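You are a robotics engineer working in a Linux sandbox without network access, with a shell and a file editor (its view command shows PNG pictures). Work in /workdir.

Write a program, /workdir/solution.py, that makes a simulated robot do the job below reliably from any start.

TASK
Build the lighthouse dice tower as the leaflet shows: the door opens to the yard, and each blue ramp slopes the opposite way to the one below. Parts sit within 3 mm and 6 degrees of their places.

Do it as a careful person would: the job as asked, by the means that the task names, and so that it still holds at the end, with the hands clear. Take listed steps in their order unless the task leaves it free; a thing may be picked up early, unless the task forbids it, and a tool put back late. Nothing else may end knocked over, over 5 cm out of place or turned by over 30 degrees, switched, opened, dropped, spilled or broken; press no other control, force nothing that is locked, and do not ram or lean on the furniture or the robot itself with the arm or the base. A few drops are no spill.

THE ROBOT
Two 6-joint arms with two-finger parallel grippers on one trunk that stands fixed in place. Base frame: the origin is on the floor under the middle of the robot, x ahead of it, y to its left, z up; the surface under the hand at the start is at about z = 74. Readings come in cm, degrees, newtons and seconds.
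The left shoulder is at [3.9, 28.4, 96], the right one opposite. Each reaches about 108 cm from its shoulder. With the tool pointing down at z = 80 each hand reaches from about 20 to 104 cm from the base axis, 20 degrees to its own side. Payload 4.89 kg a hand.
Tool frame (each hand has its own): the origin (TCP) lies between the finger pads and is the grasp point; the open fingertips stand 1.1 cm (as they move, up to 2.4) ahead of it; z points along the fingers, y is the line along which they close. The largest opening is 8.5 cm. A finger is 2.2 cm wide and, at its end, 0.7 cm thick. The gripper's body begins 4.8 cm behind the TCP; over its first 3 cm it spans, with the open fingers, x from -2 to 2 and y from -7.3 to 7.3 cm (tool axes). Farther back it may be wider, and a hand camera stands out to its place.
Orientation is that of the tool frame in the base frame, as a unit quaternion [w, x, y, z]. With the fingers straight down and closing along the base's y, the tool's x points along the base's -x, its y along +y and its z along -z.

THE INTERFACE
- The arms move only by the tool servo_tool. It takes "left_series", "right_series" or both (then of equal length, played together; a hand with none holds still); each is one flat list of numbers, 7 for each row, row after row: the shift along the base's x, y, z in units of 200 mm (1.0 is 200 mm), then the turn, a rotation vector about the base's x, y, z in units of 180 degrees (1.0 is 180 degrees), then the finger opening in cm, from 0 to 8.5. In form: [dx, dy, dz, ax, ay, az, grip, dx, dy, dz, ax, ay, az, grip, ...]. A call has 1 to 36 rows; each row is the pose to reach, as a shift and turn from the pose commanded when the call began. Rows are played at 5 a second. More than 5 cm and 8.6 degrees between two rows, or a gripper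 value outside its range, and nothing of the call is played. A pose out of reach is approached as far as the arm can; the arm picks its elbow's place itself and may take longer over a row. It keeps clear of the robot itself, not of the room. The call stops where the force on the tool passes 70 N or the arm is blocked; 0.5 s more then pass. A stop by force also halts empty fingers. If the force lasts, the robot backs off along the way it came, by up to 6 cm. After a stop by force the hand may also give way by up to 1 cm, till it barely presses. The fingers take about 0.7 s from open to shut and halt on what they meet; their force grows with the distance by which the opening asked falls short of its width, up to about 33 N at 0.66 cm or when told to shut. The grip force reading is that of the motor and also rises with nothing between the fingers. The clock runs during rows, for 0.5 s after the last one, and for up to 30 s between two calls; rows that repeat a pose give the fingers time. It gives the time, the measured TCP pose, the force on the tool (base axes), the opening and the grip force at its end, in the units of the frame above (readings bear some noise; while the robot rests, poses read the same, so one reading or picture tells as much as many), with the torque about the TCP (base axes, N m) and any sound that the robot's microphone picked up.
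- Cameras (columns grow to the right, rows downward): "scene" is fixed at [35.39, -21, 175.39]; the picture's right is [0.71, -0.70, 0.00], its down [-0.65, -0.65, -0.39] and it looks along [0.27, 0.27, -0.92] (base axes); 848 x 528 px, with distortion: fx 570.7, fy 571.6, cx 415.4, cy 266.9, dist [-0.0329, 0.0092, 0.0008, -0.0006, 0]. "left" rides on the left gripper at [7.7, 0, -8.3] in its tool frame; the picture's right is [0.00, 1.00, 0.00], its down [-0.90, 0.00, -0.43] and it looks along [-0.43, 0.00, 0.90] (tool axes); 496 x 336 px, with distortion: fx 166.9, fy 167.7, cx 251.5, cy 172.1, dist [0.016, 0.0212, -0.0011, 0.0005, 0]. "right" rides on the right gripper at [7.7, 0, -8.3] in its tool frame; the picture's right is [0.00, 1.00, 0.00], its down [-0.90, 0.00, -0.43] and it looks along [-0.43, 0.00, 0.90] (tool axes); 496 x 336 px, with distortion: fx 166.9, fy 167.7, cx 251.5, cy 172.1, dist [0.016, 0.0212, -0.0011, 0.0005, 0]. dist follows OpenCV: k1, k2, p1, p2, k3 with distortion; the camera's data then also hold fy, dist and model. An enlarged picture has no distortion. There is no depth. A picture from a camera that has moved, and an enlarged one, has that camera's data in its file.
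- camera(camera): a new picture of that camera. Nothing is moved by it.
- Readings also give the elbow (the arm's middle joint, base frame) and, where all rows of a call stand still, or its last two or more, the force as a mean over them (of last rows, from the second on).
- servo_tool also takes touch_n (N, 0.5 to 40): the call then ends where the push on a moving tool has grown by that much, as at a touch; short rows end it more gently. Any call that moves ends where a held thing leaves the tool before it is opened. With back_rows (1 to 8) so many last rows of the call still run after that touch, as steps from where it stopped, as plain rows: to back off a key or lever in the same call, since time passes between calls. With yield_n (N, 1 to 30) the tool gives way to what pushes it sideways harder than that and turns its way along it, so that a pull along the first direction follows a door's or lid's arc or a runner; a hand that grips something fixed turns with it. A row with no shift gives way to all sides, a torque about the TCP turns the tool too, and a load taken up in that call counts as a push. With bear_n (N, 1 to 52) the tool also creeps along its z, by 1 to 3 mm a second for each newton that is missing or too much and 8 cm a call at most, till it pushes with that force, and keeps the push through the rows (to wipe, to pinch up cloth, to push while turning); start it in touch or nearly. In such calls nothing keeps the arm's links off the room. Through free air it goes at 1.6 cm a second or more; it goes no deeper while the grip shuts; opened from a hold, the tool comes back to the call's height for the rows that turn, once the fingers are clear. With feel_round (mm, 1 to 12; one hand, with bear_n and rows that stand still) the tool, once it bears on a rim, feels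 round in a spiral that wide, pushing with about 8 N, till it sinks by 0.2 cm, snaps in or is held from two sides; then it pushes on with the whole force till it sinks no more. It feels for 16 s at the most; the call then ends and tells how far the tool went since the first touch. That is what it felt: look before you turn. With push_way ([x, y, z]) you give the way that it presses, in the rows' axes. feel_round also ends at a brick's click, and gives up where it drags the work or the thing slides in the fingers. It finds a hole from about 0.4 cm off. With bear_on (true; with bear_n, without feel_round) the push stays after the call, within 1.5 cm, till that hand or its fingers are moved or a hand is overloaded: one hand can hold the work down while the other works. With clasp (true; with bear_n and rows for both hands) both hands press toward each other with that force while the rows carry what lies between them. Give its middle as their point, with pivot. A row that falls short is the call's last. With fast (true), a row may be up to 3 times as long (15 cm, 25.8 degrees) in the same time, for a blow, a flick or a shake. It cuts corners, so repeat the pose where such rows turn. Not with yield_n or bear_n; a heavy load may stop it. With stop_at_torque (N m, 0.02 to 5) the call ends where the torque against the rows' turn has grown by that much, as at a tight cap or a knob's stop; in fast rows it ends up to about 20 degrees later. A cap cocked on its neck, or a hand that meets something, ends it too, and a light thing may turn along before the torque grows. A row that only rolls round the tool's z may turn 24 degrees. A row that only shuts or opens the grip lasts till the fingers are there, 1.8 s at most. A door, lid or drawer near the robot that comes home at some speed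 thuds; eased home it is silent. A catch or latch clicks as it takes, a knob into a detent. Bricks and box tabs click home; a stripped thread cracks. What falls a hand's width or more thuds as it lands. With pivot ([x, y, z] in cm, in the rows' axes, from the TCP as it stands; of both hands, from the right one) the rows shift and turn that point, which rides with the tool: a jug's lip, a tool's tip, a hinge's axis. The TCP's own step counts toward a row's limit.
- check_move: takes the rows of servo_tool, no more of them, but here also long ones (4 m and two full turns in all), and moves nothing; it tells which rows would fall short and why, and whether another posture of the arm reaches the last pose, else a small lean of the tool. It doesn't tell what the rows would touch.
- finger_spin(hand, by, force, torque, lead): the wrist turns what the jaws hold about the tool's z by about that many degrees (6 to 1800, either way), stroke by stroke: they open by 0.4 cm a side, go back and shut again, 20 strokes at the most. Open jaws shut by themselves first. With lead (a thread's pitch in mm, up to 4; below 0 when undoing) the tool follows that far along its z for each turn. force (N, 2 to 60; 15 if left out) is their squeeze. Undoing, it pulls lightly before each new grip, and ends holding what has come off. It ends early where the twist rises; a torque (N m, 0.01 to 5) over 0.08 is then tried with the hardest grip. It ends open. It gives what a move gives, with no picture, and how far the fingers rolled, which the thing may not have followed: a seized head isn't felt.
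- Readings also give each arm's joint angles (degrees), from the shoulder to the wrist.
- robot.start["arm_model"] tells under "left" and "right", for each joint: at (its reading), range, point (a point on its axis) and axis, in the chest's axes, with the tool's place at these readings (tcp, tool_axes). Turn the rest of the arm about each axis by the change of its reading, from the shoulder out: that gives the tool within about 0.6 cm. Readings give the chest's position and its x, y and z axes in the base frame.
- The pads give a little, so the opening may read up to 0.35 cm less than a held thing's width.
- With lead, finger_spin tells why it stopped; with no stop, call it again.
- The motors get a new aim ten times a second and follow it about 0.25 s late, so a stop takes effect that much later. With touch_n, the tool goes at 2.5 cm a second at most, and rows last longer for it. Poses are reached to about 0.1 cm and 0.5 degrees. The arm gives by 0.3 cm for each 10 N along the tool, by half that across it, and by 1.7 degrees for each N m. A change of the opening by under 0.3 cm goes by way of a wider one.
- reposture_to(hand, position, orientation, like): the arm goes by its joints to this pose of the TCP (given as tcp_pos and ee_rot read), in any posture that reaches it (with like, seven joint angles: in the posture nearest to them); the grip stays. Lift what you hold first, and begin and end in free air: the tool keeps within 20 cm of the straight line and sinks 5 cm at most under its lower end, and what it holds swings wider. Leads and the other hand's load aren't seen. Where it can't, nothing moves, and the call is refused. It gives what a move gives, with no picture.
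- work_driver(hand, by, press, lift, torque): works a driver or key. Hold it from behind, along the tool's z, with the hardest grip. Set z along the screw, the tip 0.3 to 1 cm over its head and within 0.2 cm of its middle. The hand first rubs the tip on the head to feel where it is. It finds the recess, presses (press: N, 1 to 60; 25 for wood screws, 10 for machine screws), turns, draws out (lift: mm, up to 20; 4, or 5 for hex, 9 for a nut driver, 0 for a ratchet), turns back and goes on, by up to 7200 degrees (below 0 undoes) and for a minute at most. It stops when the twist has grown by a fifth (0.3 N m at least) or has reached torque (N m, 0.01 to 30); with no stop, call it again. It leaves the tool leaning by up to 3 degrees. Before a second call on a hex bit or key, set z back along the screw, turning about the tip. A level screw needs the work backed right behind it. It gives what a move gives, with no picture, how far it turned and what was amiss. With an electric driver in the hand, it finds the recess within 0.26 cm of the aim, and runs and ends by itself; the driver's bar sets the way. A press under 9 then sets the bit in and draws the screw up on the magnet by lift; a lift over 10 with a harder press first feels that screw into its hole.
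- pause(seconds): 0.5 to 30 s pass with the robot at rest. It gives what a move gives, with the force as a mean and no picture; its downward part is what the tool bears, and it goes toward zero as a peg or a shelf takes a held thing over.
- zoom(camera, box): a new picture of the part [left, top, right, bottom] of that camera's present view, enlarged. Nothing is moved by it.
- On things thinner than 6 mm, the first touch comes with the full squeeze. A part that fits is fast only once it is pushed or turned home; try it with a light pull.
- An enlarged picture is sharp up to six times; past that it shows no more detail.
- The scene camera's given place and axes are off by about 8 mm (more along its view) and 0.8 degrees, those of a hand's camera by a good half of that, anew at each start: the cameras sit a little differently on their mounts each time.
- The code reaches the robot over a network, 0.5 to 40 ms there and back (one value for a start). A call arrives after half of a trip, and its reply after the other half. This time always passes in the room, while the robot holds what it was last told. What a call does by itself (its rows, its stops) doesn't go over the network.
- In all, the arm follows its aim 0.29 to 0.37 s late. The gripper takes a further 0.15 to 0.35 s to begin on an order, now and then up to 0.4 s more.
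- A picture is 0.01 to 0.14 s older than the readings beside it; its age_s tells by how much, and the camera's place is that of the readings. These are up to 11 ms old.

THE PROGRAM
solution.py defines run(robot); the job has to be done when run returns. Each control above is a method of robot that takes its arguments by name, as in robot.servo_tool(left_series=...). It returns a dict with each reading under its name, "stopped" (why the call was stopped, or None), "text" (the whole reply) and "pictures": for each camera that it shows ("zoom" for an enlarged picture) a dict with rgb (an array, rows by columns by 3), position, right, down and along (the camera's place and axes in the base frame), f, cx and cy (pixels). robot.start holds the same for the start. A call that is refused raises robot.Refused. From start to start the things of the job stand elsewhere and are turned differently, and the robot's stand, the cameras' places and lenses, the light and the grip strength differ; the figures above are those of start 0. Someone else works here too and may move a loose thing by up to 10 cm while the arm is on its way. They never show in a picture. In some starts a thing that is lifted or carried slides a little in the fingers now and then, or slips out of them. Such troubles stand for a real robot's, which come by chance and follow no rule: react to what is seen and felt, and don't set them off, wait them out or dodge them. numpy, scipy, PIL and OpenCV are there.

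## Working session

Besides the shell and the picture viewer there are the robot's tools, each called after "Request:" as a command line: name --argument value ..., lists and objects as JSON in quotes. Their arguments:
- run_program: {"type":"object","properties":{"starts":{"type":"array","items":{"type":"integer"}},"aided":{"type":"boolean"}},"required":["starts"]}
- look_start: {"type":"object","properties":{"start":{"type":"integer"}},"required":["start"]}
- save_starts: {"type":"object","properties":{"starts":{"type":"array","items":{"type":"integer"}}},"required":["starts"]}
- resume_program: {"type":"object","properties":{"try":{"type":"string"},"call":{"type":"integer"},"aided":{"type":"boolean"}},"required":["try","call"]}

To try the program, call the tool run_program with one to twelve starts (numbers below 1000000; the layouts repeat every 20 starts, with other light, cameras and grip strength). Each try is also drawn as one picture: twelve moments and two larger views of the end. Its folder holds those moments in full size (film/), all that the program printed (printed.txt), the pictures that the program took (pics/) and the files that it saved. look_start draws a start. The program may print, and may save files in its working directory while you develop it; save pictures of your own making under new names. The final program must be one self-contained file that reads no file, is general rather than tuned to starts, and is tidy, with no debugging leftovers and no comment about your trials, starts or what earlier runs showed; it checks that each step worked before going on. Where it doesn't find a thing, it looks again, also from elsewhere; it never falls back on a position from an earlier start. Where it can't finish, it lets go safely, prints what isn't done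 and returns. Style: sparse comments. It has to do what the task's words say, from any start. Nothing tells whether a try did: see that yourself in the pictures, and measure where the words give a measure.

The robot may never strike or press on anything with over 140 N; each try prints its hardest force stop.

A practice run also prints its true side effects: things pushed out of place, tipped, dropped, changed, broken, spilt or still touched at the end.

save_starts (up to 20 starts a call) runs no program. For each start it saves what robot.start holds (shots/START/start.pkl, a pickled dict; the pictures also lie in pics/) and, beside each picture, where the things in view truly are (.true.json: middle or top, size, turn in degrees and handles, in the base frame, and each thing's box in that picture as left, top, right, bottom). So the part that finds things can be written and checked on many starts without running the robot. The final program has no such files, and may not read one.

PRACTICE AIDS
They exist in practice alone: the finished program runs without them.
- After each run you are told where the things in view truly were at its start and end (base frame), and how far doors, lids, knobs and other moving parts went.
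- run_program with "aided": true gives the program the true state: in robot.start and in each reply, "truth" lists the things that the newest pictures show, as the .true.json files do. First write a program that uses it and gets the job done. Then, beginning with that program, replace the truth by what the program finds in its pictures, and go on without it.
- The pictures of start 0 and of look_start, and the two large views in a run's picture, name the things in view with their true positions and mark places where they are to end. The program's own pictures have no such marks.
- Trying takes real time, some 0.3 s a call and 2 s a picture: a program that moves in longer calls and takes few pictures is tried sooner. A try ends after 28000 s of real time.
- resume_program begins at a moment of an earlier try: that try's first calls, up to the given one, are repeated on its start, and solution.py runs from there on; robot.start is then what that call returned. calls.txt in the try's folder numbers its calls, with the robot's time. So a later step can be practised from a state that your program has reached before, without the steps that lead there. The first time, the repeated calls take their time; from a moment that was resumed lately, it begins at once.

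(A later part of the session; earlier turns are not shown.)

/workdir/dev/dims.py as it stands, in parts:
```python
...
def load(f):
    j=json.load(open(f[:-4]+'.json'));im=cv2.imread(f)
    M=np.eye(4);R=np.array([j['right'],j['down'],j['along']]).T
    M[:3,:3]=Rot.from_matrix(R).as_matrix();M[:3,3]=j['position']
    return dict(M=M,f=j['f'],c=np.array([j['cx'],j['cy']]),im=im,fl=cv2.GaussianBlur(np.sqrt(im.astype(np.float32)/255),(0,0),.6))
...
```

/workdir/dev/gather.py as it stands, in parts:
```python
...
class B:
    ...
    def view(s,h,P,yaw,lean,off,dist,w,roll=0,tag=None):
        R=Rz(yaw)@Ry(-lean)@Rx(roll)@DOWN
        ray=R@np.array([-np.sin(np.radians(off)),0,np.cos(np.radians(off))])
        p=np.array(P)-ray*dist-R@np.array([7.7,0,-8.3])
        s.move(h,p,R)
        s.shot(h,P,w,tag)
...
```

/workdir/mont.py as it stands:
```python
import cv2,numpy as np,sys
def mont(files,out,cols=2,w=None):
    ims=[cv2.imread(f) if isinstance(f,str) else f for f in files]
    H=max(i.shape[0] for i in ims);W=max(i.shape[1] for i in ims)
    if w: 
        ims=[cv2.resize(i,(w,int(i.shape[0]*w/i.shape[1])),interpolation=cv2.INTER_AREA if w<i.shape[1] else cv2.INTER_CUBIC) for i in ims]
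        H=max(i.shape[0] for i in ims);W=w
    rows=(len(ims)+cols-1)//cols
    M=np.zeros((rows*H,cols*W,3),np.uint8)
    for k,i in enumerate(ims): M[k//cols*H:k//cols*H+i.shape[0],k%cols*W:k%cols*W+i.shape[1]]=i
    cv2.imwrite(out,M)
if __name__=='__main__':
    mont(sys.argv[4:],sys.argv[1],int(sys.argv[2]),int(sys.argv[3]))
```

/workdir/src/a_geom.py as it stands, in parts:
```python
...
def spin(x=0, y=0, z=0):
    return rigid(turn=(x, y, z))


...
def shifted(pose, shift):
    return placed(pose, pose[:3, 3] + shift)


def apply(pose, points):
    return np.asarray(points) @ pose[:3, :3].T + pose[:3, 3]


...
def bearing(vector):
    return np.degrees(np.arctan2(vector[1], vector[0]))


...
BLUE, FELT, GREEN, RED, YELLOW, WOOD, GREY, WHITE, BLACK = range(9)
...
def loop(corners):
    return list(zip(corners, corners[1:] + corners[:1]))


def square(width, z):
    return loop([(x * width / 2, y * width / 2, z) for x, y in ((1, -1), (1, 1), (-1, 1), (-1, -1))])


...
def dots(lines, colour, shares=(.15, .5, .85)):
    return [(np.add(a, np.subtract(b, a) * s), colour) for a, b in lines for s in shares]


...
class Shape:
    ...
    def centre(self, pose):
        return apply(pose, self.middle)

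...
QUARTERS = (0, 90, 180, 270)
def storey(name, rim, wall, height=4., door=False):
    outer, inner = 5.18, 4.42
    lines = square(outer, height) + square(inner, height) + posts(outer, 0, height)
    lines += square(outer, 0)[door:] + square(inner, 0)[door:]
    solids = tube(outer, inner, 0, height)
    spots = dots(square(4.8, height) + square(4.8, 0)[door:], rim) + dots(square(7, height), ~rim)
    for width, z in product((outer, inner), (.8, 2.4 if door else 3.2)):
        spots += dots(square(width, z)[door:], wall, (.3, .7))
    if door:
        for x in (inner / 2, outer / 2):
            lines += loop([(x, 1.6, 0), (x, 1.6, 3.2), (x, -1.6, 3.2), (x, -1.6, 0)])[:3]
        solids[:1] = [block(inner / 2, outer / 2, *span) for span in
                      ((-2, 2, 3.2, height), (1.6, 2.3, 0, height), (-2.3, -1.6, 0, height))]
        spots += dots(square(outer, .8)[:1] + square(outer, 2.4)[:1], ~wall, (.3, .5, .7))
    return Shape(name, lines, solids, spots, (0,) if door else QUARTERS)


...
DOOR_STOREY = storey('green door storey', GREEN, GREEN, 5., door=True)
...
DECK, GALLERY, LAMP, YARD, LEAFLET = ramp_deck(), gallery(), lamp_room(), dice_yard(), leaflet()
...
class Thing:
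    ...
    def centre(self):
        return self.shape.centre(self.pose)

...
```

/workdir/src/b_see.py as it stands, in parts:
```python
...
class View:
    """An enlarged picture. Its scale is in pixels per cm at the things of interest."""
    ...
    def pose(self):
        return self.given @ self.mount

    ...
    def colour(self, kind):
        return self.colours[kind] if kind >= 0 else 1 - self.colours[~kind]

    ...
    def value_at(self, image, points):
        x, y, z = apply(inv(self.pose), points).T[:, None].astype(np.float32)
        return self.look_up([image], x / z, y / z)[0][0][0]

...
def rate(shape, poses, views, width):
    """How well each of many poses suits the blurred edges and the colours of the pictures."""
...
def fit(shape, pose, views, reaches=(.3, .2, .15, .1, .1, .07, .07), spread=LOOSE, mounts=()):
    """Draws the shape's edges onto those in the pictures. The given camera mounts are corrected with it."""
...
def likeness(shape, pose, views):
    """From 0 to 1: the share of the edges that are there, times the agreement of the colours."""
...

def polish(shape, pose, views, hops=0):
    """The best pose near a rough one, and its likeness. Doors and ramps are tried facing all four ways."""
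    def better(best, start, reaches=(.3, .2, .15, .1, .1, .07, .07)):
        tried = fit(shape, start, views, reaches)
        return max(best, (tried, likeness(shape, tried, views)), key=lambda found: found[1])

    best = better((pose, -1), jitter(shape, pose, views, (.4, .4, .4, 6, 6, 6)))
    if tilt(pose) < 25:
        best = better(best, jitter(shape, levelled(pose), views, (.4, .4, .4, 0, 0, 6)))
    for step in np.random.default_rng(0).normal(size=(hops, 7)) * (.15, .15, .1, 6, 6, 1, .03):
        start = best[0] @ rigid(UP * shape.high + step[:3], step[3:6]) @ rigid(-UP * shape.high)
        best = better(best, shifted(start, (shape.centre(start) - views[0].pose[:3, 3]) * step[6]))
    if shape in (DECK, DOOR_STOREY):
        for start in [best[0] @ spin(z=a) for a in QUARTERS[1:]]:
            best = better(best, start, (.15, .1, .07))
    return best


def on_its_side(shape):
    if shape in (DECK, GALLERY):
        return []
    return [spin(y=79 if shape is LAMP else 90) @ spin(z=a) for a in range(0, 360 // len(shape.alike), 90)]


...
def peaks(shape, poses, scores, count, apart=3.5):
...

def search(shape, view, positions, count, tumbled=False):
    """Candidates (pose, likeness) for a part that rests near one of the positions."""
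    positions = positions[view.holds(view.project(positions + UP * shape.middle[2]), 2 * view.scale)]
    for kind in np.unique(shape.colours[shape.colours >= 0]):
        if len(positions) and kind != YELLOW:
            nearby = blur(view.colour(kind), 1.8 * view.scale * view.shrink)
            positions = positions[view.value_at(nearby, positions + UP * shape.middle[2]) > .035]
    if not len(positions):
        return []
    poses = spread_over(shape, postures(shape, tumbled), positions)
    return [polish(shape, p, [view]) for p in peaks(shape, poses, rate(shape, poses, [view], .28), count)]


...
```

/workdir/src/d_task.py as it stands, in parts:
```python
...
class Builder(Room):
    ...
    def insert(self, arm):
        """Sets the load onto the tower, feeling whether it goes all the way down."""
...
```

View /workdir/runs/011_start102/film.png

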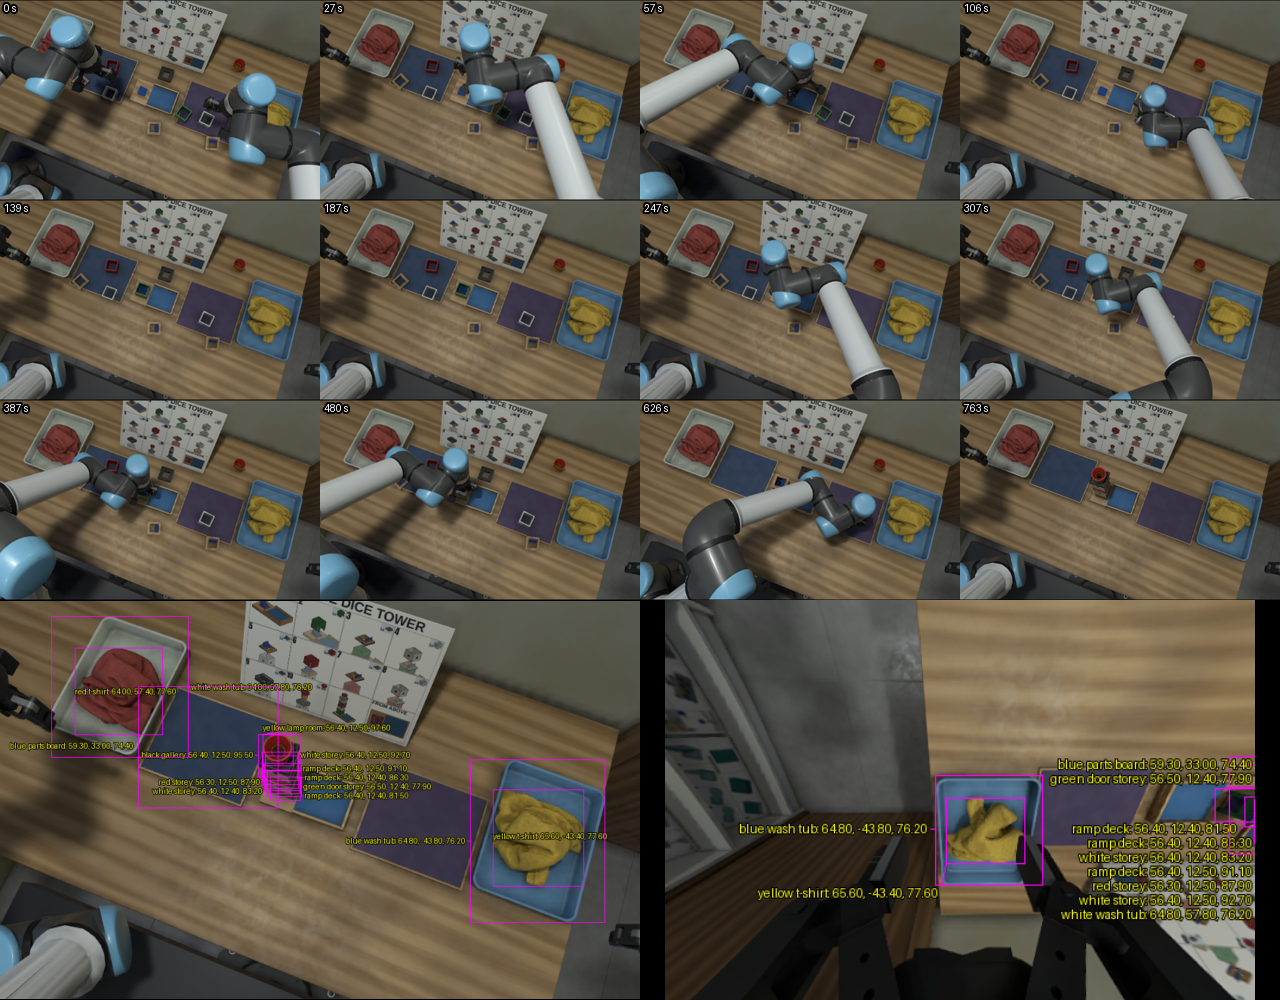

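```bash
cd /workdir; cut -c1-190 runs/011_start102/log.txt | sed -e 's/ true [a-z ]* d=/ d=/' | grep -v settled | head -170
```

```text
[ 39   63.5    14] calibrated [56.73 12.46 74.  ] yaw -89.9 tilt 0.0 [(array([-0.14,  0.37, -1.37]), array([ 0.06,  0.26, -0.15])), (array([-0.02, -0.03, -0.42]), array([-0.11,  0.57,  0.29]
[ 39   63.5    35] stock red storey [62.57 29.85 74.89] yaw 11.5 tilt 0.9
[ 39   63.5    35] stock white storey [50.36 25.58 74.88] yaw -0.2 tilt 0.8
[ 39   63.5    35] stock white storey [ 54.81 -18.03  74.81] yaw -6.0 tilt 0.6
[ 39   63.5    35] stock ramp deck [43.27  1.76 73.78] yaw 108.4 tilt 0.4
[ 39   63.5    35] stock green door storey [53.56 -7.72 74.69] yaw -105.3 tilt 0.7
[ 39   63.5    35] stock ramp deck [51.19 41.12 74.49] yaw 66.6 tilt 1.5
[ 39   63.5    35] stock ramp deck [ 46.42 -24.13  74.4 ] yaw -165.1 tilt 12.1
[ 39   63.5    35] stock lamp room [ 84.4  -23.96  73.46] yaw 7.5 tilt 1.2
[ 39   63.5    35] stock black gallery [68.51  5.6  73.77] yaw 2.6 tilt 0.3
[ 39   63.5    38] CHOSE green door storey [53.56 -7.72 74.69] yaw -105.3 tilt 0.7 right (180, 0) False
[ 42   96.3    39]  inspect True [53.45 -7.77 74.85] yaw -105.3 tilt 0.3 like 0.59 d=[-0.06  0.02 -0.05] yaw -105.0 tilt 0
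[ 48  107.6    40]  inhand [-0.188, 0.04, 2.06] [ 0.18  0.04 -4.56] yaw -179.7 tilt 0.1 5.21 like 0.66 d=[-0.08  0.06 -0.1 ] yaw -105.0 tilt 0
[ 50  111.8    41]  tower [56.72 12.5  73.88] yaw -90.0 tilt 0.0 moved [-0.01  0.04 -0.13] like 0.71 d=[-0.08  0.   -0.07] yaw -90.0 tilt 0
[ 51  111.8    41]  inhand [-0.192, 0.1, 2.076] [ 0.2   0.1  -4.58] yaw -179.8 tilt 0.1 5.21 like 0.64 d=[-0.07  0.03 -0.17] yaw -90.0 tilt 0
[ 54  116.2    41]  inhand [-0.216, 0.037, 2.087] [ 0.21  0.03 -4.59] yaw -179.9 tilt 0.1 5.21 like 0.51 d=[-0.05  0.04 -0.14] yaw -90.0 tilt 0
[ 58  122.5    41]   touch at [56.77 12.3  79.85] short 0.43 [-0.1, -0.1, 1.0]
[ 58  122.5    41]  INSERTED [ 0.    0.01 -0.02] q [ 36.5  45.8  77.6 123.2  89.9 -53.7]
[ 61  126.5    42]  confirm False [ 0.    0.01 -0.02] like 0.50 d=[-0.12  0.08 -0.14] yaw -90.0 tilt 0
[ 61  126.5    42] TROUBLE in advance Trouble('the green door storey does not sit right')
[ 61  126.5    45] CHOSE green door storey [56.68 12.48 75.26] yaw 0.2 tilt 0.1 right (90, 0) False
[ 63  131.0    46]  inspect True [56.69 12.44 75.3 ] yaw 90.3 tilt 0.1 like 0.47 d=[-0.11  0.05 -0.1 ] yaw -90.0 tilt 0
[ 63  131.0    49] CHOSE green door storey [56.69 12.44 75.3 ] yaw 90.3 tilt 0.1 left (180, 0) False
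[ 66  142.2    50]  inspect True [56.7  12.41 75.41] yaw -89.6 tilt 0.2 like 0.54 d=[-0.11  0.    0.01] yaw -90.0 tilt 0
[ 66  142.2    53] CHOSE green door storey [56.7  12.41 75.41] yaw -89.6 tilt 0.2 right (180, 0) False
[ 69  153.5    54]  inspect True [56.66 12.44 75.27] yaw 90.3 tilt 0.1 like 0.46 d=[-0.14  0.04 -0.13] yaw -90.0 tilt 0
[ 69  153.5    57] CHOSE green door storey [56.66 12.44 75.27] yaw 90.3 tilt 0.1 left (180, 0) False
[ 72  165.0    58]  inspect True [56.72 12.38 75.42] yaw -89.7 tilt 0.2 like 0.50 d=[-0.09 -0.02  0.02] yaw -90.0 tilt 0
[ 72  165.0    60] CHOSE green door storey [56.72 12.38 75.42] yaw -89.7 tilt 0.2 right (180, 0) False
[ 75  175.8    61]  inspect True [56.68 12.46 75.29] yaw 0.3 tilt 0.1 like 0.46 d=[-0.12  0.06 -0.11] yaw -90.0 tilt 0
[ 75  175.8    64] CHOSE green door storey [56.68 12.46 75.29] yaw 0.3 tilt 0.1 right (90, 0) False
[ 77  180.0    64]  inspect True [56.69 12.45 75.29] yaw 90.3 tilt 0.2 like 0.47 d=[-0.11  0.04 -0.11] yaw -90.0 tilt 0
[ 77  180.0    67] CHOSE green door storey [56.69 12.45 75.29] yaw 90.3 tilt 0.2 left (180, 0) False
[ 80  191.0    68]  inspect True [56.69 12.37 75.47] yaw -89.7 tilt 0.5 like 0.54 d=[-0.11 -0.01  0.07] yaw -90.0 tilt 0
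[ 80  191.0    71] CHOSE green door storey [56.69 12.37 75.47] yaw -89.7 tilt 0.5 right (180, 0) False
[ 83  202.4    72]  inspect True [56.68 12.42 75.3 ] yaw -89.7 tilt 0.7 like 0.45 d=[-0.12  0.05 -0.1 ] yaw -90.0 tilt 0
[ 89  214.3    73]  inhand [-0.08, 0.017, 1.955] [ 0.12  0.01 -4.45] yaw -180.0 tilt 1.0 5.21 like 0.66 d=[-0.04  0.09 -0.13] yaw -90.0 tilt 0
[ 91  217.3    73]  tower [56.61 12.43 73.89] yaw -89.5 tilt 0.0 moved [-0.11 -0.07  0.01] like 0.72 d=[-0.05  0.03 -0.06] yaw -90.0 tilt 0
[ 92  217.3    74]  inhand [-0.067, 0.033, 2.01] [ 0.11  0.02 -4.51] yaw 179.9 tilt 0.9 5.21 like 0.63 d=[-0.04  0.07 -0.08] yaw -90.0 tilt 0
[ 95  221.8    74]  inhand [-0.045, 0.052, 1.974] [ 0.08  0.04 -4.47] yaw 179.9 tilt 0.9 5.21 like 0.49 d=[-0.07  0.1  -0.13] yaw -89.0 tilt 0
[ 98  226.3    74]   touch at [56.65 12.41 80.13] short 0.79 [0.0, 0.4, -0.3]
[100  227.8    74]  inhand [-0.044, 0.06, 1.976] [ 0.08  0.05 -4.48] yaw 179.9 tilt 0.9 5.21 like 0.50 d=[-0.07  0.05 -0.07] yaw -89.0 tilt 0
[108  238.3    75]   touch at [56.65 12.46 79.8 ] short 0.41 [-0.6, -1.2, -0.3]
[108  238.3    75]  INSERTED [-0.04  0.08  0.03] q [ 36.8  46.   77.2 122.7  90.3 -53.5]
[111  242.5    75]  confirm False [-0.04  0.08  0.03] like 0.53 d=[-0.05  0.07 -0.1 ] yaw -90.0 tilt 0
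[111  242.5    75] TROUBLE in advance Trouble('the green door storey does not sit right')
[111  242.5    77] CHOSE green door storey [56.55 12.47 75.3 ] yaw 0.1 tilt 0.2 right (90, 0) False
[113  246.6    78]  inspect True [56.58 12.42 75.28] yaw 0.3 tilt 0.5 like 0.48 d=[-0.02  0.04 -0.12] yaw -90.0 tilt 0
[119  258.0    79]  inhand [-0.067, 0.045, 1.772] [ 0.09  0.03 -4.27] yaw 179.9 tilt 0.7 5.24 like 0.65 d=[-0.02  0.13 -0.15] yaw -90.0 tilt 0
[121  260.9    79]  tower [56.5  12.4  73.89] yaw -89.2 tilt 0.0 moved [-0.11 -0.03  0.  ] like 0.71 d=[-0.03 -0.   -0.06] yaw -89.0 tilt 0
[122  260.9    80]  inhand [-0.081, 0.058, 1.78] [ 0.11  0.04 -4.28] yaw 179.9 tilt 0.8 5.24 like 0.62 d=[-0.05  0.1  -0.12] yaw -90.0 tilt 1
[125  265.2    80]  inhand [-0.097, 0.067, 1.781] [ 0.12  0.06 -4.28] yaw 179.8 tilt 0.6 5.24 like 0.50 d=[-0.05  0.07 -0.12] yaw -89.0 tilt 0
[129  270.3    80]   touch at [56.65 12.22 80.08] short 0.94 [-0.7, 0.2, 1.3]
[131  271.8    80]  inhand [-0.077, 0.054, 1.771] [ 0.1   0.05 -4.27] yaw 179.8 tilt 0.6 5.24 like 0.51 d=[-0.01  0.06 -0.15] yaw -89.0 tilt 0
[133  275.2    80]   touch at [56.49 12.39 79.97] short 0.79 [-0.1, 0.4, 1.2]
[135  276.7    81]  inhand [-0.076, 0.1, 1.8] [ 0.1   0.09 -4.3 ] yaw 179.8 tilt 0.5 5.24 like 0.53 d=[-0.08  0.04 -0.15] yaw -89.0 tilt 0
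[143  286.6    81]   touch at [56.63 12.46 79.97] short 0.8 [-1.3, -0.1, 0.0]
[145  288.1    81]  inhand [-0.072, 0.061, 1.791] [ 0.09  0.05 -4.29] yaw 179.8 tilt 0.5 5.24 like 0.49 d=[-0.03  0.04 -0.14] yaw -89.0 tilt 0
[148  292.6    81]   touch at [56.49 12.34 80.  ] short 0.86 [0.6, -0.3, 1.0]
[150  294.1    81]  inhand [-0.088, 0.073, 1.789] [ 0.11  0.07 -4.29] yaw 179.8 tilt 0.5 5.24 like 0.52 d=[-0.12  0.12 -0.14] yaw -89.0 tilt 0
[158  304.0    81]   touch at [56.64 12.43 79.99] short 0.87 [-1.4, 0.7, 0.3]
[160  305.5    82]  inhand [-0.059, 0.037, 1.772] [ 0.08  0.03 -4.27] yaw 179.8 tilt 0.5 5.24 like 0.50 d=[-0.06  0.13 -0.1 ] yaw -89.0 tilt 0
[168  315.5    82]   touch at [56.48 12.24 80.05] short 0.81 [-1.2, 0.0, -0.6]
[172  321.0    82]  tower [56.49 12.4  73.88] yaw -89.2 tilt 0.0 moved [-0.01  0.   -0.01] like 0.72 d=[-0.04  0.   -0.07] yaw -89.0 tilt 0
[173  321.0    83]  inhand [-0.079, 0.045, 1.802] [ 0.11  0.04 -4.3 ] yaw 179.9 tilt 0.7 5.24 like 0.63 d=[-0.1   0.11 -0.09] yaw -89.0 tilt 0
[176  325.4    83]  inhand [-0.062, 0.046, 1.787] [ 0.08  0.04 -4.29] yaw 179.8 tilt 0.5 5.24 like 0.53 d=[-0.1   0.1  -0.06] yaw -89.0 tilt 0
[184  335.9    83]   touch at [56.51 12.35 79.58] short 0.47 [0.1, 0.8, 0.9]
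[184  335.9    83]  INSERTED [-0.02  0.01  0.01] q [ 36.8  45.9  77.8 123.4  90.3 -54.4]
[187  340.1    84]  confirm False [-0.02  0.01  0.01] like 0.51 d=[-0.06  0.1  -0.14] yaw -89.0 tilt 0
[187  340.1    84] TROUBLE in advance Trouble('the green door storey does not sit right')
[187  340.1    86] CHOSE green door storey [56.45 12.39 75.26] yaw 0.6 tilt 0.3 left (0, 0) False
[190  350.7    87]  inspect True [56.5  12.35 75.36] yaw -89.2 tilt 0.1 like 0.60 d=[ 0.    0.04 -0.04] yaw -89.0 tilt 0
[190  350.7    90] CHOSE green door storey [56.5  12.35 75.36] yaw -89.2 tilt 0.1 left (90, 0) False
[192  355.2    91]  inspect True [56.45 12.33 75.38] yaw -89.2 tilt 0.1 like 0.60 d=[-0.04  0.03 -0.02] yaw -89.0 tilt 0
[198  366.5    91]  inhand [-0.078, -0.034, 1.967] [ 0.11 -0.04 -4.47] yaw -89.7 tilt 0.7 5.19 like 0.73 d=[-0.01 -0.02 -0.09] yaw -89.0 tilt 0
[200  369.5    92]  tower [56.52 12.34 73.9 ] yaw -88.8 tilt 0.0 moved [ 0.03 -0.06  0.02] like 0.75 d=[ 0.04 -0.06 -0.05] yaw -89.0 tilt 0
[201  369.5    92]  inhand [-0.112, -0.042, 1.907] [ 0.11 -0.04 -4.41] yaw -89.6 tilt 0.1 5.19 like 0.66 d=[-0.01  0.02  0.05] yaw -89.0 tilt 0
[204  373.8    92]  inhand [-0.079, -0.015, 1.971] [ 0.1  -0.02 -4.47] yaw -89.8 tilt 0.5 5.19 like 0.70 d=[-0.06 -0.05 -0.07] yaw -89.0 tilt 0
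[212  384.5    92]   touch at [56.38 12.3  79.82] short 0.42 [-0.1, 0.2, 0.3]
[212  384.5    92]  INSERTED [-0.08 -0.07  0.05] q [ 17.2  29.2 108.5 137.2  89.8  18. ]
[215  388.5    93]  confirm True [-0.11 -0.04  0.  ] like 0.55 d=[-0.08  0.01 -0.1 ] yaw -89.0 tilt 0
[215  388.5    96] CHOSE ramp deck [43.27  1.76 73.78] yaw 108.4 tilt 0.4 right (270, 0) False
[218  398.8    97]  inspect True [43.29  1.87 73.91] yaw 108.1 tilt 0.8 like 0.76 d=[-0.03 -0.04 -0.04] yaw 108.0 tilt 0
[224  410.0    98]  inhand [-0.143, -0.02, 0.325] [ 0.12 -0.   -1.98] yaw 90.3 tilt 0.9 5.8 like 0.66 d=[-0.07 -0.02 -0.03] yaw 108.0 tilt 1
[226  414.2    98]  tower [56.44 12.27 75.37] yaw -89.1 tilt 0.0 moved [ 0.02 -0.03  0.07] like 0.51 d=[-0.06 -0.03 -0.03] yaw -89.0 tilt 0
[227  414.2    99]  inhand [-0.189, -0.036, 0.327] [ 0.19 -0.03 -1.98] yaw 90.1 tilt 0.4 5.8 like 0.74 d=[-0.01 -0.02 -0.02] yaw 91.0 tilt 0
[230  417.8    99]  inhand [-0.2, -0.07, 0.355] [ 0.17 -0.06 -2.  ] yaw 90.3 tilt 0.9 5.8 like 0.75 d=[-0.   -0.01 -0.05] yaw 91.0 tilt 1
[238  427.9    99]   touch at [56.2  12.4  82.21] short 0.67 [0.5, -0.7, 0.1]
[240  429.4   100]  inhand [-0.207, -0.06, 0.325] [ 0.18 -0.05 -1.98] yaw 90.1 tilt 1.1 5.8 like 0.75 d=[ 0.02 -0.05 -0.05] yaw 91.0 tilt 0
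[248  440.3   100]   touch at [56.22 12.41 81.85] short 0.38 [-0.6, 0.1, -0.6]
[248  440.3   100]  INSERTED [-0.01  0.07  0.01] q [ 37.2  43.8  78.  122.3  91.   36.4]
[251  444.3   101]  confirm True [-0.03  0.12  0.  ] like 0.73 d=[ 0.01 -0.01  0.02] yaw 91.0 tilt 0
[251  444.3   103] CHOSE white storey [50.36 25.58 74.88] yaw -0.2 tilt 0.8 left (0, 0) False
[254  455.4   104]  inspect True [50.36 25.6  74.9 ] yaw -0.3 tilt 0.5 like 0.73 d=[-0.05 -0.    0.  ] yaw 180.0 tilt 0
[260  467.5   105]  inhand [-0.078, -0.032, 1.433] [ 0.06 -0.03 -3.43] yaw -0.3 tilt 0.5 5.2 like 0.61 d=[-0.06 -0.03 -0.  ] yaw 180.0 tilt 0
[262  471.1   106]  tower [56.38 12.41 79.91] yaw 91.1 tilt 0.0 moved [-0.02  0.03  0.04] like 0.70 d=[-0.02  0.01  0.06] yaw 91.0 tilt 0
[263  471.1   106]  inhand [-0.097, 0.028, 1.471] [ 0.08  0.03 -3.47] yaw -0.4 tilt 0.5 5.2 like 0.55 d=[-0.02 -0.02 -0.01] yaw -179.0 tilt 0
[266  475.2   106]  inhand [-0.082, 0.015, 1.448] [ 0.07  0.01 -3.45] yaw -0.1 tilt 0.4 5.2 like 0.57 d=[-0.05 -0.05  0.02] yaw -179.0 tilt 0
[274  485.9   106]   touch at [56.3  12.43 84.67] short 0.41 [0.2, 0.2, 0.9]
[274  485.9   106]  INSERTED [0.02 0.04 0.02] q [ 17.3  24.  107.7 132.2  90.3  18.8]
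[277  490.1   107]  confirm True [-0.03  0.02  0.  ] like 0.69 d=[-0.05  0.04  0.01] yaw -179.0 tilt 0
[277  490.1   109] CHOSE ramp deck [51.19 41.12 74.49] yaw 66.6 tilt 1.5 left (0, 0) False
[279  496.1   111]  inspect True [51.04 41.   74.9 ] yaw 66.9 tilt 0.4 like 0.68 d=[-0.07 -0.01  0.05] yaw 67.0 tilt 0
[285  507.7   111]  inhand [0.054, 0.03, 0.591] [-0.06  0.04 -2.24] yaw -0.4 tilt 0.5 5.78 like 0.74 d=[-0.04 -0.04 -0.01] yaw 67.0 tilt 0
[288  515.5   112]  tower [56.32 12.43 81.2 ] yaw -89.2 tilt 0.0 moved [-0.03 -0.01 -0.01] like 0.78 d=[-0.08  0.03  0.  ] yaw -179.0 tilt 0
[289  515.5   112]  inhand [0.037, -0.077, 0.568] [-0.05 -0.07 -2.22] yaw -0.2 tilt 0.4 5.78 like 0.69 d=[-0.1  -0.01 -0.02] yaw -89.0 tilt 0
[292  519.2   113]  inhand [0.027, -0.079, 0.563] [-0.03 -0.08 -2.21] yaw -0.2 tilt 0.2 5.78 like 0.69 d=[-0.05  0.01  0.06] yaw -89.0 tilt 0
[295  523.9   113]   touch at [56.37 12.38 86.94] short 0.43 [0.2, -0.4, 1.0]
[295  523.9   113]  INSERTED [-0.04 -0.03  0.03] q [ 17.1  22.2 105.9 128.   89.7 -71.6]
[298  528.0   113]  confirm True [-0.01 -0.03  0.  ] like 0.66 d=[-0.09  0.    0.05] yaw -89.0 tilt 0
[298  528.0   115] CHOSE red storey [62.57 29.85 74.89] yaw 11.5 tilt 0.9 left (0, 0) False
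[300  534.4   116]  inspect True [62.55 29.9  74.97] yaw 11.6 tilt 0.3 like 0.70 d=[-0.06 -0.01  0.07] yaw -168.0 tilt 0
[306  545.6   117]  inhand [-0.034, 0.0, 1.486] [ 0.06  0.   -3.49] yaw -0.2 tilt 0.7 5.18 like 0.72 d=[-0.06 -0.03 -0.08] yaw -168.0 tilt 0
[308  549.6   117]  tower [56.3  12.41 84.74] yaw -88.9 tilt 0.0 moved [-0.01  0.    0.04] like 0.74 d=[-0.1   0.01  0.09] yaw -89.0 tilt 0
[309  549.6   117]  inhand [-0.049, 0.007, 1.507] [ 0.07  0.01 -3.51] yaw -0.2 tilt 0.5 5.18 like 0.68 d=[-0.04  0.01 -0.03] yaw -179.0 tilt 0
[312  553.7   118]  inhand [-0.05, -0.012, 1.519] [ 0.05 -0.02 -3.52] yaw -0.2 tilt 0.2 5.18 like 0.76 d=[-0.01  0.02 -0.05] yaw -179.0 tilt 1
[320  564.4   118]   touch at [56.32 12.31 89.46] short 0.36 [0.2, 0.0, 0.6]
[320  564.4   118]  INSERTED [ 0.07 -0.1  -0.1 ] q [ 17.4  20.2 104.3 124.3  90.3  19.1]
[323  568.4   118]  confirm True [-0.01 -0.05  0.  ] like 0.62 d=[-0.11 -0.04  1.74] yaw -89.0 tilt 0
[323  568.4   120] CHOSE ramp deck [ 46.42 -24.13  74.4 ] yaw -165.1 tilt 12.1 left (180, 0) False
[325  573.7   121]  inspect True [ 46.39 -24.07  74.51] yaw -165.2 tilt 12.5 like 0.77 d=[-0.06  0.03  0.02] yaw -165.0 tilt 12
[331  584.7   122]  inhand [-0.095, 0.032, 0.673] [ 0.08  0.03 -2.32] yaw -180.0 tilt 0.5 5.79 like 0.75 d=[-0.   -0.02 -0.04] yaw -165.0 tilt 12
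[334  592.3   122]  tower [56.28 12.36 86.01] yaw -88.5 tilt 0.0 moved [-0.01  0.01 -0.03] like 0.68 d=[-0.12 -0.04  1.71] yaw -89.0 tilt 0
[335  592.3   123]  inhand [-0.124, -0.084, 0.684] [ 0.11 -0.08 -2.33] yaw -179.6 tilt 0.4 5.79 like 0.71 d=[-0.06  0.01 -0.04] yaw 91.0 tilt 0
[338  595.9   123]  inhand [-0.131, -0.067, 0.656] [ 0.11 -0.06 -2.31] yaw -179.7 tilt 0.7 5.79 like 0.70 d=[-0.05 -0.05  0.02] yaw 91.0 tilt 0
[346  606.6   123]   touch at [56.38 12.59 91.82] short 0.42 [-0.3, -1.4, 0.0]
[346  606.6   123]  INSERTED [0.03 0.1  0.01] q [ 16.8  18.2 103.  120.9  89.5 -72. ]
[349  610.6   124]  confirm True [-0.02  0.16  0.  ] like 0.74 d=[-0.04  0.03  0.06] yaw 91.0 tilt 0
[349  610.6   126] CHOSE white storey [ 54.81 -18.03  74.81] yaw -6.0 tilt 0.6 left (0, 0) False
[351  616.8   127]  inspect True [ 54.77 -18.    74.92] yaw -6.1 tilt 0.5 like 0.69 d=[-0.04  0.    0.02] yaw 174.0 tilt 0
[357  628.2   127]  inhand [0.038, -0.04, 1.425] [-0.05 -0.03 -3.43] yaw -0.0 tilt 0.4 5.24 like 0.72 d=[-0.01 -0.02 -0.05] yaw 174.0 tilt 0
[359  633.1   128]  tower [56.26 12.5  89.51] yaw 91.6 tilt 0.0 moved [ 0.   -0.03  0.  ] like 0.75 d=[-0.04  0.    0.06] yaw 91.0 tilt 0
[360  633.1   128]  inhand [0.009, -0.009, 1.459] [-0.01  0.   -3.46] yaw -0.2 tilt 0.3 5.24 like 0.54 d=[ 0.04 -0.01 -0.06] yaw -179.0 tilt 0
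[363  637.2   128]  inhand [-0.001, 0.007, 1.453] [-0.01  0.01 -3.45] yaw 0.0 tilt 0.4 5.24 like 0.60 d=[-0.03  0.02 -0.02] yaw -178.0 tilt 0
[365  640.4   128]   touch at [56.14 12.52 94.72] short 0.81 [0.3, 0.1, 0.2]
[367  641.9   129]  inhand [0.003, 0.007, 1.49] [-0.02  0.02 -3.49] yaw -0.0 tilt 0.4 5.24 like 0.59 d=[ 0.03  0.02 -0.08] yaw -178.0 tilt 0
[375  651.8   129]   touch at [56.35 12.32 94.71] short 0.78 [0.4, 0.4, 1.3]
[377  653.3   129]  inhand [0.03, -0.016, 1.488] [-0.04 -0.01 -3.49] yaw -0.0 tilt 0.3 5.24 like 0.60 d=[-0.05 -0.01 -0.1 ] yaw -179.0 tilt 0
[381  659.5   129]   touch at [56.42 12.52 94.2 ] short 0.3 [0.0, -0.3, 0.5]
[381  659.5   129]  INSERTED [ 0.14  0.01 -0.1 ] q [ 17.1  16.6 101.4 118.2  90.1  18.5]
[384  663.5   129]  confirm True [0.09 0.01 0.  ] like 0.62 d=[0.05 0.01 1.71] yaw 91.0 tilt 0
[384  663.5   131] CHOSE black gallery [68.51  5.6  73.77] yaw 2.6 tilt 0.3 right (180, 0) False
[388  675.1   132]  inspect True [68.43  5.68 74.02] yaw 2.3 tilt 0.6 like 0.67 d=[-0.06 -0.03  0.02] yaw 2.0 tilt 0
[394  686.5   133]  inhand [-0.206, 0.017, 0.95] [ 0.2   0.02 -2.25] yaw 179.4 tilt 0.1 6.04 like 0.67 d=[-0.1  -0.04 -0.06] yaw 2.0 tilt 0
[397  695.9   134]  tower [56.37 12.51 90.71] yaw -88.5 tilt 0.0 moved [ 0.02  0.   -0.1 ] like 0.70 d=[0.07 0.01 1.61] yaw 91.0 tilt 0
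[398  695.9   134]  inhand [-0.064, -0.01, 0.956] [ 0.06 -0.01 -2.26] yaw 179.4 tilt 0.2 6.04 like 0.75 d=[0.04 0.   0.  ] yaw -179.0 tilt 0
[401  699.5   135]  inhand [-0.032, -0.049, 0.969] [ 0.03 -0.05 -2.27] yaw 179.4 tilt 0.2 6.04 like 0.65 d=[-0.02 -0.09 -0.08] yaw -179.0 tilt 0
[409  710.2   135]   touch at [56.37 12.54 96.48] short 0.38 [-0.2, -0.2, -0.1]
[409  710.2   135]  INSERTED [ 0.03 -0.01  0.  ] q [ 36.8  35.9  68.6 104.8  89.7  34.6]
[412  714.2   135]  confirm True [0.01 0.   0.  ] like 0.65 d=[-0.01  0.02  0.01] yaw -178.0 tilt 0
[412  714.2   138] CHOSE lamp room [ 84.4  -23.96  73.46] yaw 7.5 tilt 1.2 right (0, 0) False
[414  721.2   139]  inspect True [ 84.   -24.09  74.  ] yaw 7.5 tilt 0.0 like 0.57 d=[-0.   -0.09  0.  ] yaw -165.0 tilt 0
[420  732.2   140]  inhand [-0.128, -0.067, 3.209] [ 0.12 -0.1  -5.81] yaw -0.2 tilt 0.8 5.12 like 0.75 d=[-0.02 -0.02 -0.03] yaw -165.0 tilt 0
[423  739.2   140]  tower [56.39 12.49 94.2 ] yaw -88.2 tilt 0.0 moved [ 0.   -0.03 -0.01] like 0.60 d=[-0.01 -0.01  0.  ] yaw -178.0 tilt 0
[424  739.2   141]  inhand [-0.125, -0.019, 3.233] [ 0.12 -0.04 -5.83] yaw -0.2 tilt 0.6 5.12 like 0.68 d=[-0.05 -0.03 -0.02] yaw -126.0 tilt 0
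[427  743.4   141]  inhand [-0.097, 0.005, 3.201] [ 0.08 -0.02 -5.8 ] yaw -0.2 tilt 0.6 5.12 like 0.76 d=[-0.02 -0.05  0.01] yaw -126.0 tilt 0
[435  754.3   141]   touch at [ 56.31  12.4  100.82] short 0.32 [-0.6, -1.2, 0.8]
[435  754.3   141]  INSERTED [-0.02  0.01 -0.03] q [ 36.6  34.4  64.6  99.2  89.4 -10.4]
[438  758.3   142]  confirm True [-0.04  0.03  0.  ] like 0.62 d=[-0.05  0.02  2.15] yaw -178.0 tilt 0
[439  762.8   142] END
```

```bash
cd /workdir; ls runs/011_start102/o0*.jpg | head -30; python3 mont.py /tmp/m.png 4 400 runs/011_start102/o042_inspect.jpg runs/011_start102/o048_hand.jpg runs/011_start102/o050_tower.jpg runs/011_start102/o054_hand.jpg runs/011_start102/o061_confirm.jpg runs/011_start102/o063_inspect.jpg runs/011_start102/o066_inspect.jpg runs/011_start102/o215_confirm.jpg runs/011_start101/o042_inspect.jpg runs/011_start101/o050_hand.jpg runs/011_start101/o078_confirm.jpg runs/011_start101/o119_tower.jpg
```

```text
runs/011_start102/o042_inspect.jpg
runs/011_start102/o048_hand.jpg
runs/011_start102/o050_tower.jpg
runs/011_start102/o051_hand.jpg
runs/011_start102/o054_hand.jpg
runs/011_start102/o061_confirm.jpg
runs/011_start102/o063_inspect.jpg
runs/011_start102/o066_inspect.jpg
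runs/011_start102/o069_inspect.jpg
runs/011_start102/o072_inspect.jpg
runs/011_start102/o075_inspect.jpg
runs/011_start102/o077_inspect.jpg
runs/011_start102/o080_inspect.jpg
runs/011_start102/o083_inspect.jpg
runs/011_start102/o089_hand.jpg
runs/011_start102/o091_tower.jpg
runs/011_start102/o092_hand.jpg
runs/011_start102/o095_hand.jpg
```

View /tmp/m.png

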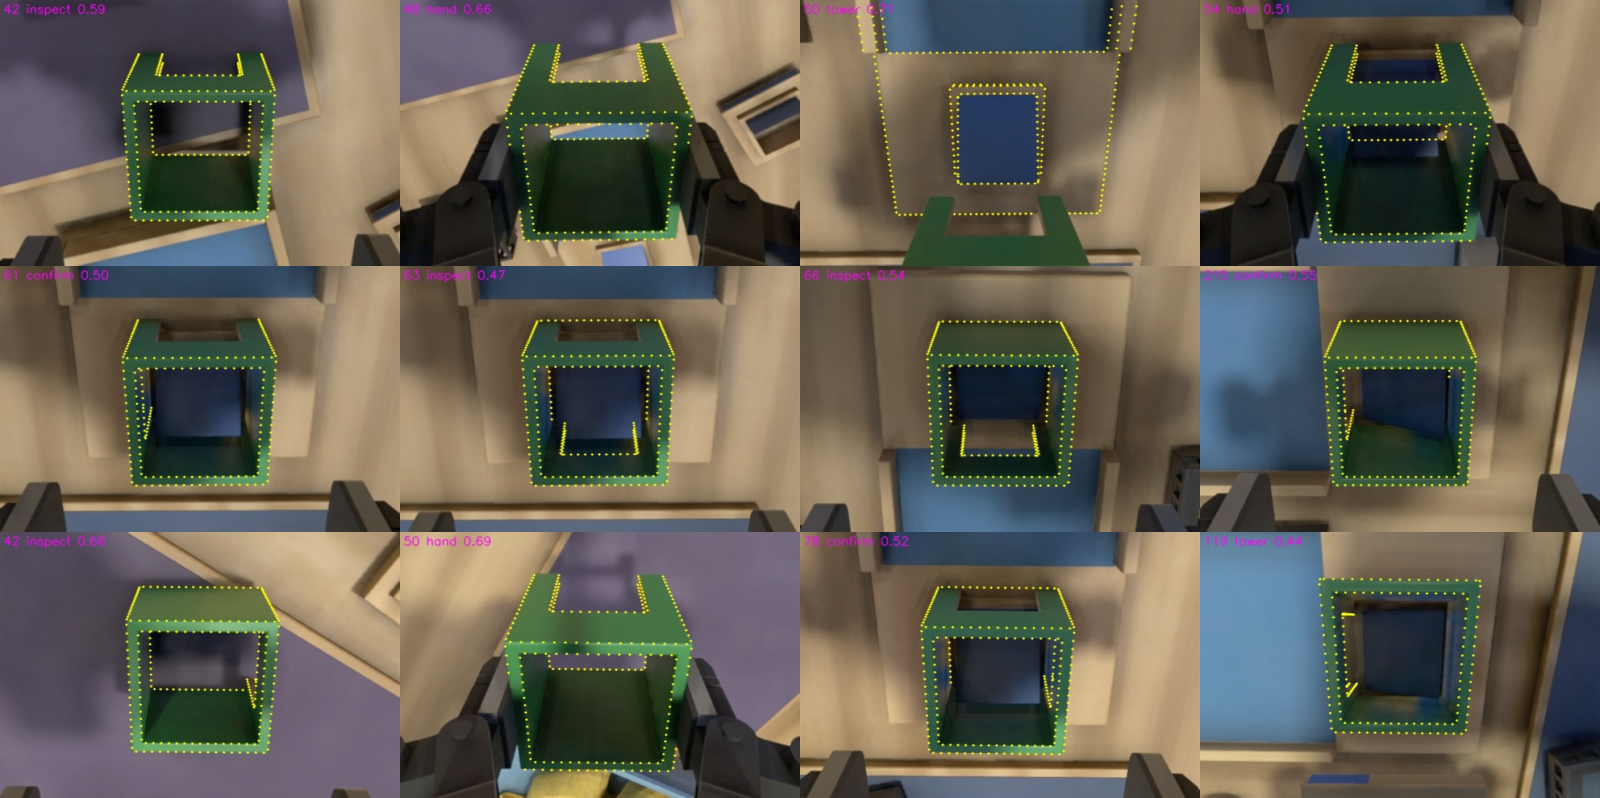

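```bash
cd /workdir; cat dev/lib.py; python3 - <<'E'
import json,glob
for s in (0,1,2,5):
    for f in glob.glob(f'shots/{s}/pics/*scene.true.json'):
        d=json.load(open(f)); d=d if isinstance(d,list) else d.get('things',d)
        for o in d:
            if 'leaflet' in o['name']: print(o)
E
```

```text
import sys,glob,pickle,time,os
import numpy as np,cv2
sys.path.insert(0,'/workdir')
from mont import mont
src=''.join(open(f).read() for f in sorted(glob.glob('/workdir/src/[a-y]_*.py')))
exec(compile(src,'sol','exec'),globals())
KIND={'green door storey':DOOR_STOREY,'white storey':WHITE_STOREY,'red storey':RED_STOREY,'ramp deck':DECK,'black gallery':GALLERY,'yellow lamp room':LAMP,'dice yard':YARD}
def draw(view,items,k=1.5,gain=1.5):
    im=cv2.resize(np.clip((view.image[...,::-1]/255)**.75*255*1.1,0,255).astype(np.uint8),None,fx=k,fy=k,interpolation=cv2.INTER_CUBIC)
    for sh,p,txt in items:
        eye=apply(inv(p),view.pose[:3,3]); W=apply(p,sh.points); ok=sh.edges_seen(eye)&view.open_to(W)
        for u in view.project(W[ok]): cv2.circle(im,tuple(np.round(((u+.5)*k-.5)*8).astype(int)),6,(0,255,255),-1,cv2.LINE_AA,3)
        u=view.project(sh.centre(p))*k
        cv2.putText(im,txt,(int(u[0])-30,int(u[1])),0,.45,(255,0,255),1,cv2.LINE_AA)
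    return im
def data(s): return pickle.load(open(f'/workdir/runs/009_start{s}/data.pkl','rb'))
STARTS=[100,102,103,109,110,111,114,119,124,137]
{'name': 'lighthouse leaflet', 'centre': [84.7, 11.0, 87.3], 'size': [42.0, 19.3, 26.5], 'yaw': -89.0, 'tilt': 0, 'foot_top_z': [74.0, 100.5], 'box': [76, 95, 354, 364]}
```

```bash
cd /workdir; grep calibrated runs/011_start10*/log.txt | sed 's/.*\])) *\]//' ; sed -n 1,60p dev/t1.py
```

```text
 ['[74.96 11.21 75.1 ] yaw -0.3 tilt 27.0']
 ['[75.09 10.26 73.77] yaw 1.0 tilt 27.0']
from lib import *
t=time.time()
for s in map(int,sys.argv[1:]):
    shots,tr=data(s); ims=[]; res={}
    for x in shots:
        if x['tag']!='survey': continue
        v=View(x['pic'],45,np.eye(4)); items=[]
        for sh in (DOOR_STOREY,WHITE_STOREY,RED_STOREY,DECK,GALLERY,LAMP):
            for p,l in search(sh,v,grid(26,104,-56,56,.6,74.45),4):
                c=sh.centre(p)
                m=[o for o in tr if KIND.get(o['name']) is sh and norm(c[:2]-o['centre'][:2])<2.5]
                res.setdefault((sh.name,tuple(m[0]['centre']) if m else None),[]).append((round(l,2),c.round(1),round(tilt(p)),round(wrap(bearing(p[:,0])-m[0]['yaw'])) if m else None))
                if l>.2: items.append((sh,p,f'{sh.name[:5]} {l:.2f}'))
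        ims.append(draw(v,items))
    print('==',s,round(time.time()-t,1))
    for o in tr:
        if o['name'] in KIND and o['name']!='dice yard':
            r=sorted(res.get((KIND[o['name']].name,tuple(o['centre'])),[]),key=lambda a:-a[0])
            print(' ',o['name'][:8],o['centre'],o['tilt'],[a[0] for a in r],r and ((r[0][1]-o['centre']).round(1),r[0][2:]))
    print('  false',[(k[0][:5],*max(r,key=lambda a:a[0])[:2]) for k,r in res.items() if k[1] is None])
    mont(ims,f'/workdir/pics/a.png',2,744)
```

```bash
cd /workdir; python3 - <<'E'
import re
def sub(f,a,b,n=1):
    s=open(f).read(); assert s.count(a)>=1,(f,a); open(f,'w').write(s.replace(a,b) if n==0 else s.replace(a,b,n))
g,b,d='src/a_geom.py','src/b_see.py','src/d_task.py'
# door storey: simpler model
sub(g,"""    for width, z in product((outer, inner), (.8, 2.4 if door else 3.2)):
        spots += dots(square(width, z)[door:], wall, (.3, .7))
    if door:
        for x in (inner / 2, outer / 2):
            lines += loop([(x, 1.6, 0), (x, 1.6, 3.2), (x, -1.6, 3.2), (x, -1.6, 0)])[:3]
""","""    for width, z in product((outer,) if door else (outer, inner), (.8, 2.4 if door else 3.2)):
        spots += dots(square(width, z)[door:], wall, (.3, .7))
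    if door:
        lines += loop([(outer / 2, y, z) for y, z in ((1.6, 0), (1.6, 3.2), (-1.6, 3.2), (-1.6, 0))])[:3]
""")
sub(b,'''def polish(shape, pose, views, hops=0):
    """The best pose near a rough one, and its likeness. Doors and ramps are tried facing all four ways."""''','''def polish(shape, pose, views, hops=0):
    """The best pose near a rough one, and its likeness. A ramp is tried facing all four ways."""''')
sub(b,"    if shape in (DECK, DOOR_STOREY):","    if shape is DECK:")
sub(b,'''def on_its_side(shape):''','''def door_shows(pose, view):
    """Whether the wall of the door storey that faces +x is green round a gap."""
    frame = [(2.59, y, z) for y in (-2.1, 2.1) for z in (1.2, 2.2, 3.2)] + [(2.59, y, 4.1) for y in (-1, 0, 1)]
    gap = [(2.59, y, z) for y in (-.9, 0, .9) for z in (.8, 1.4, 2)]
    frame, gap = (view.value_at(view.colour(GREEN), apply(pose, points)).mean() for points in (frame, gap))
    return frame > .3 and gap < .45 * frame


def on_its_side(shape):''')
sub(b,'''def search(shape, view, positions, count, tumbled=False):''','''def grounded(shape, pose, view, table):
    """Slides a pose along the line of sight until it rests on the table or on something flat."""
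    ray = shape.centre(pose) - view.pose[:3, 3]
    height = apply(pose, shape.corners)[:, 2].min() - table
    return shifted(pose, ray / ray[2] * (np.clip(height, 0, 1.5) - height))


def search(shape, view, positions, count, tumbled=False):''')
sub(b,"""    return [polish(shape, p, [view]) for p in peaks(shape, poses, rate(shape, poses, [view], .28), count)]""",
"""    return [polish(shape, p, [view]) for p in peaks(shape, poses, rate(shape, poses, [view], .28), count)]""")
E
python3 - <<'E'
import sys; sys.path.insert(0,'/workdir/dev')
from lib import *
for s in (101,102):
    for n,tag,name,p,pic,depth,mount,bl in pickle.load(open(f'/workdir/runs/011_start{s}/views.pkl','rb')):
        if 'green' not in name: continue
        v=View(pic,depth,mount,bl); out=[]
        for a in QUARTERS:
            q=p@spin(z=a); q=fit(DOOR_STOREY,q,[v],(.15,.1,.07)); eye=apply(inv(q),v.pose[:3,3])
            out.append(f"{bearing(q[:,0]):5.0f}:{likeness(DOOR_STOREY,q,[v]):.2f}{('D' if door_shows(q,v) else '-') if eye[0]>5 else ' '}")
        print(s,n,tag,*out)
E
```

```text
101 42 inspect   120:0.70   -150:0.48-   -60:0.68     30:0.50 
101 44 inspect   121:0.72D  -149:0.61    -59:0.49     31:0.60 
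101 50 hand   121:0.72D  -149:0.60    -59:0.43     30:0.60 
101 54 hand   -90:0.59D     0:0.47     90:0.38   -180:0.46 
101 57 hand   -90:0.56D    -0:0.47     90:0.40    180:0.47 
101 67 hand   -90:0.57D    -0:0.48     90:0.44    180:0.48 
101 78 confirm   180:0.63    -90:0.70D    -0:0.62     90:0.60 
101 80 inspect   -90:0.66     -0:0.63     90:0.65    180:0.58-
101 83 inspect   -90:0.69     -0:0.61     90:0.67    180:0.46-
101 89 hand   -90:0.73     -0:0.49     90:0.71    180:0.43-
101 92 hand   -90:0.69      0:0.51     90:0.68   -180:0.40-
101 95 hand   -90:0.71     -0:0.60     90:0.70    180:0.42-
101 102 hand   -90:0.67     -0:0.54     90:0.66    180:0.39-
101 109 confirm   -90:0.70      0:0.58     90:0.70   -180:0.47-
101 119 tower   -90:0.72      0:0.70     90:0.73   -180:0.76 
102 42 inspect  -105:0.70D   -15:0.59     75:0.49    165:0.59 
102 48 hand  -105:0.70D   -15:0.59     75:0.42    165:0.59 
102 51 hand   -90:0.68D    -0:0.56     90:0.41    180:0.56 
102 54 hand   -90:0.66D    -0:0.55     90:0.53    180:0.55 
102 61 confirm     0:0.60     90:0.58   -180:0.60    -90:0.70D
102 63 inspect    90:0.59   -180:0.59    -90:0.68D     0:0.59 
102 66 inspect   -90:0.66      0:0.66     90:0.56-  -180:0.67 
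102 69 inspect    90:0.60   -180:0.59    -90:0.67D     0:0.59 
102 72 inspect   -90:0.62      0:0.63     90:0.57D  -180:0.63 
102 75 inspect     0:0.59     90:0.59   -180:0.59    -90:0.68D
102 77 inspect    90:0.58   -180:0.59    -90:0.67D     0:0.58 
102 80 inspect   -90:0.65      0:0.66     90:0.53-  -180:0.67 
102 83 inspect   -90:0.67D     0:0.58     90:0.58   -180:0.58 
102 89 hand   -90:0.72D     0:0.59     90:0.44   -180:0.58 
102 92 hand   -90:0.67D     0:0.58     90:0.42   -180:0.57 
102 95 hand   -89:0.66D     1:0.55     91:0.52   -179:0.54 
102 100 hand   -89:0.67D     1:0.56     91:0.53   -179:0.55 
102 111 confirm     0:0.63     90:0.60   -180:0.62    -90:0.70D
102 113 inspect     0:0.59     90:0.59   -180:0.59    -90:0.68D
102 119 hand   -89:0.70D     1:0.57     91:0.41   -179:0.56 
102 122 hand   -89:0.65D     1:0.55     91:0.41   -179:0.55 
102 125 hand   -89:0.66D     1:0.56     91:0.54   -179:0.55 
102 131 hand   -89:0.66D     1:0.55     91:0.52   -179:0.54 
102 135 hand   -89:0.67D     1:0.54     91:0.51   -179:0.54 
102 145 hand   -89:0.66D     1:0.53     91:0.51   -179:0.54 
102 150 hand   -89:0.67D     1:0.56     91:0.53   -179:0.56 
102 160 hand   -89:0.66D     1:0.54     91:0.52   -179:0.54 
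102 173 hand   -89:0.67D     1:0.56     91:0.40   -179:0.56 
102 176 hand   -89:0.66D     1:0.56     91:0.52   -179:0.54 
102 187 confirm     1:0.60     91:0.59   -179:0.60    -89:0.69D
102 190 inspect   -89:0.68      1:0.58     91:0.68   -179:0.45-
102 192 inspect   -89:0.68      1:0.59     91:0.68   -179:0.46-
102 198 hand   -89:0.74      1:0.48     91:0.72   -179:0.43-
102 201 hand   -89:0.66      1:0.45     91:0.64   -179:0.39-
102 204 hand   -89:0.72      1:0.49     91:0.71   -179:0.42-
102 215 confirm   -89:0.72      1:0.59     91:0.71   -179:0.47-
102 226 tower   -89:0.77      1:0.71     91:0.78   -179:0.77 
```

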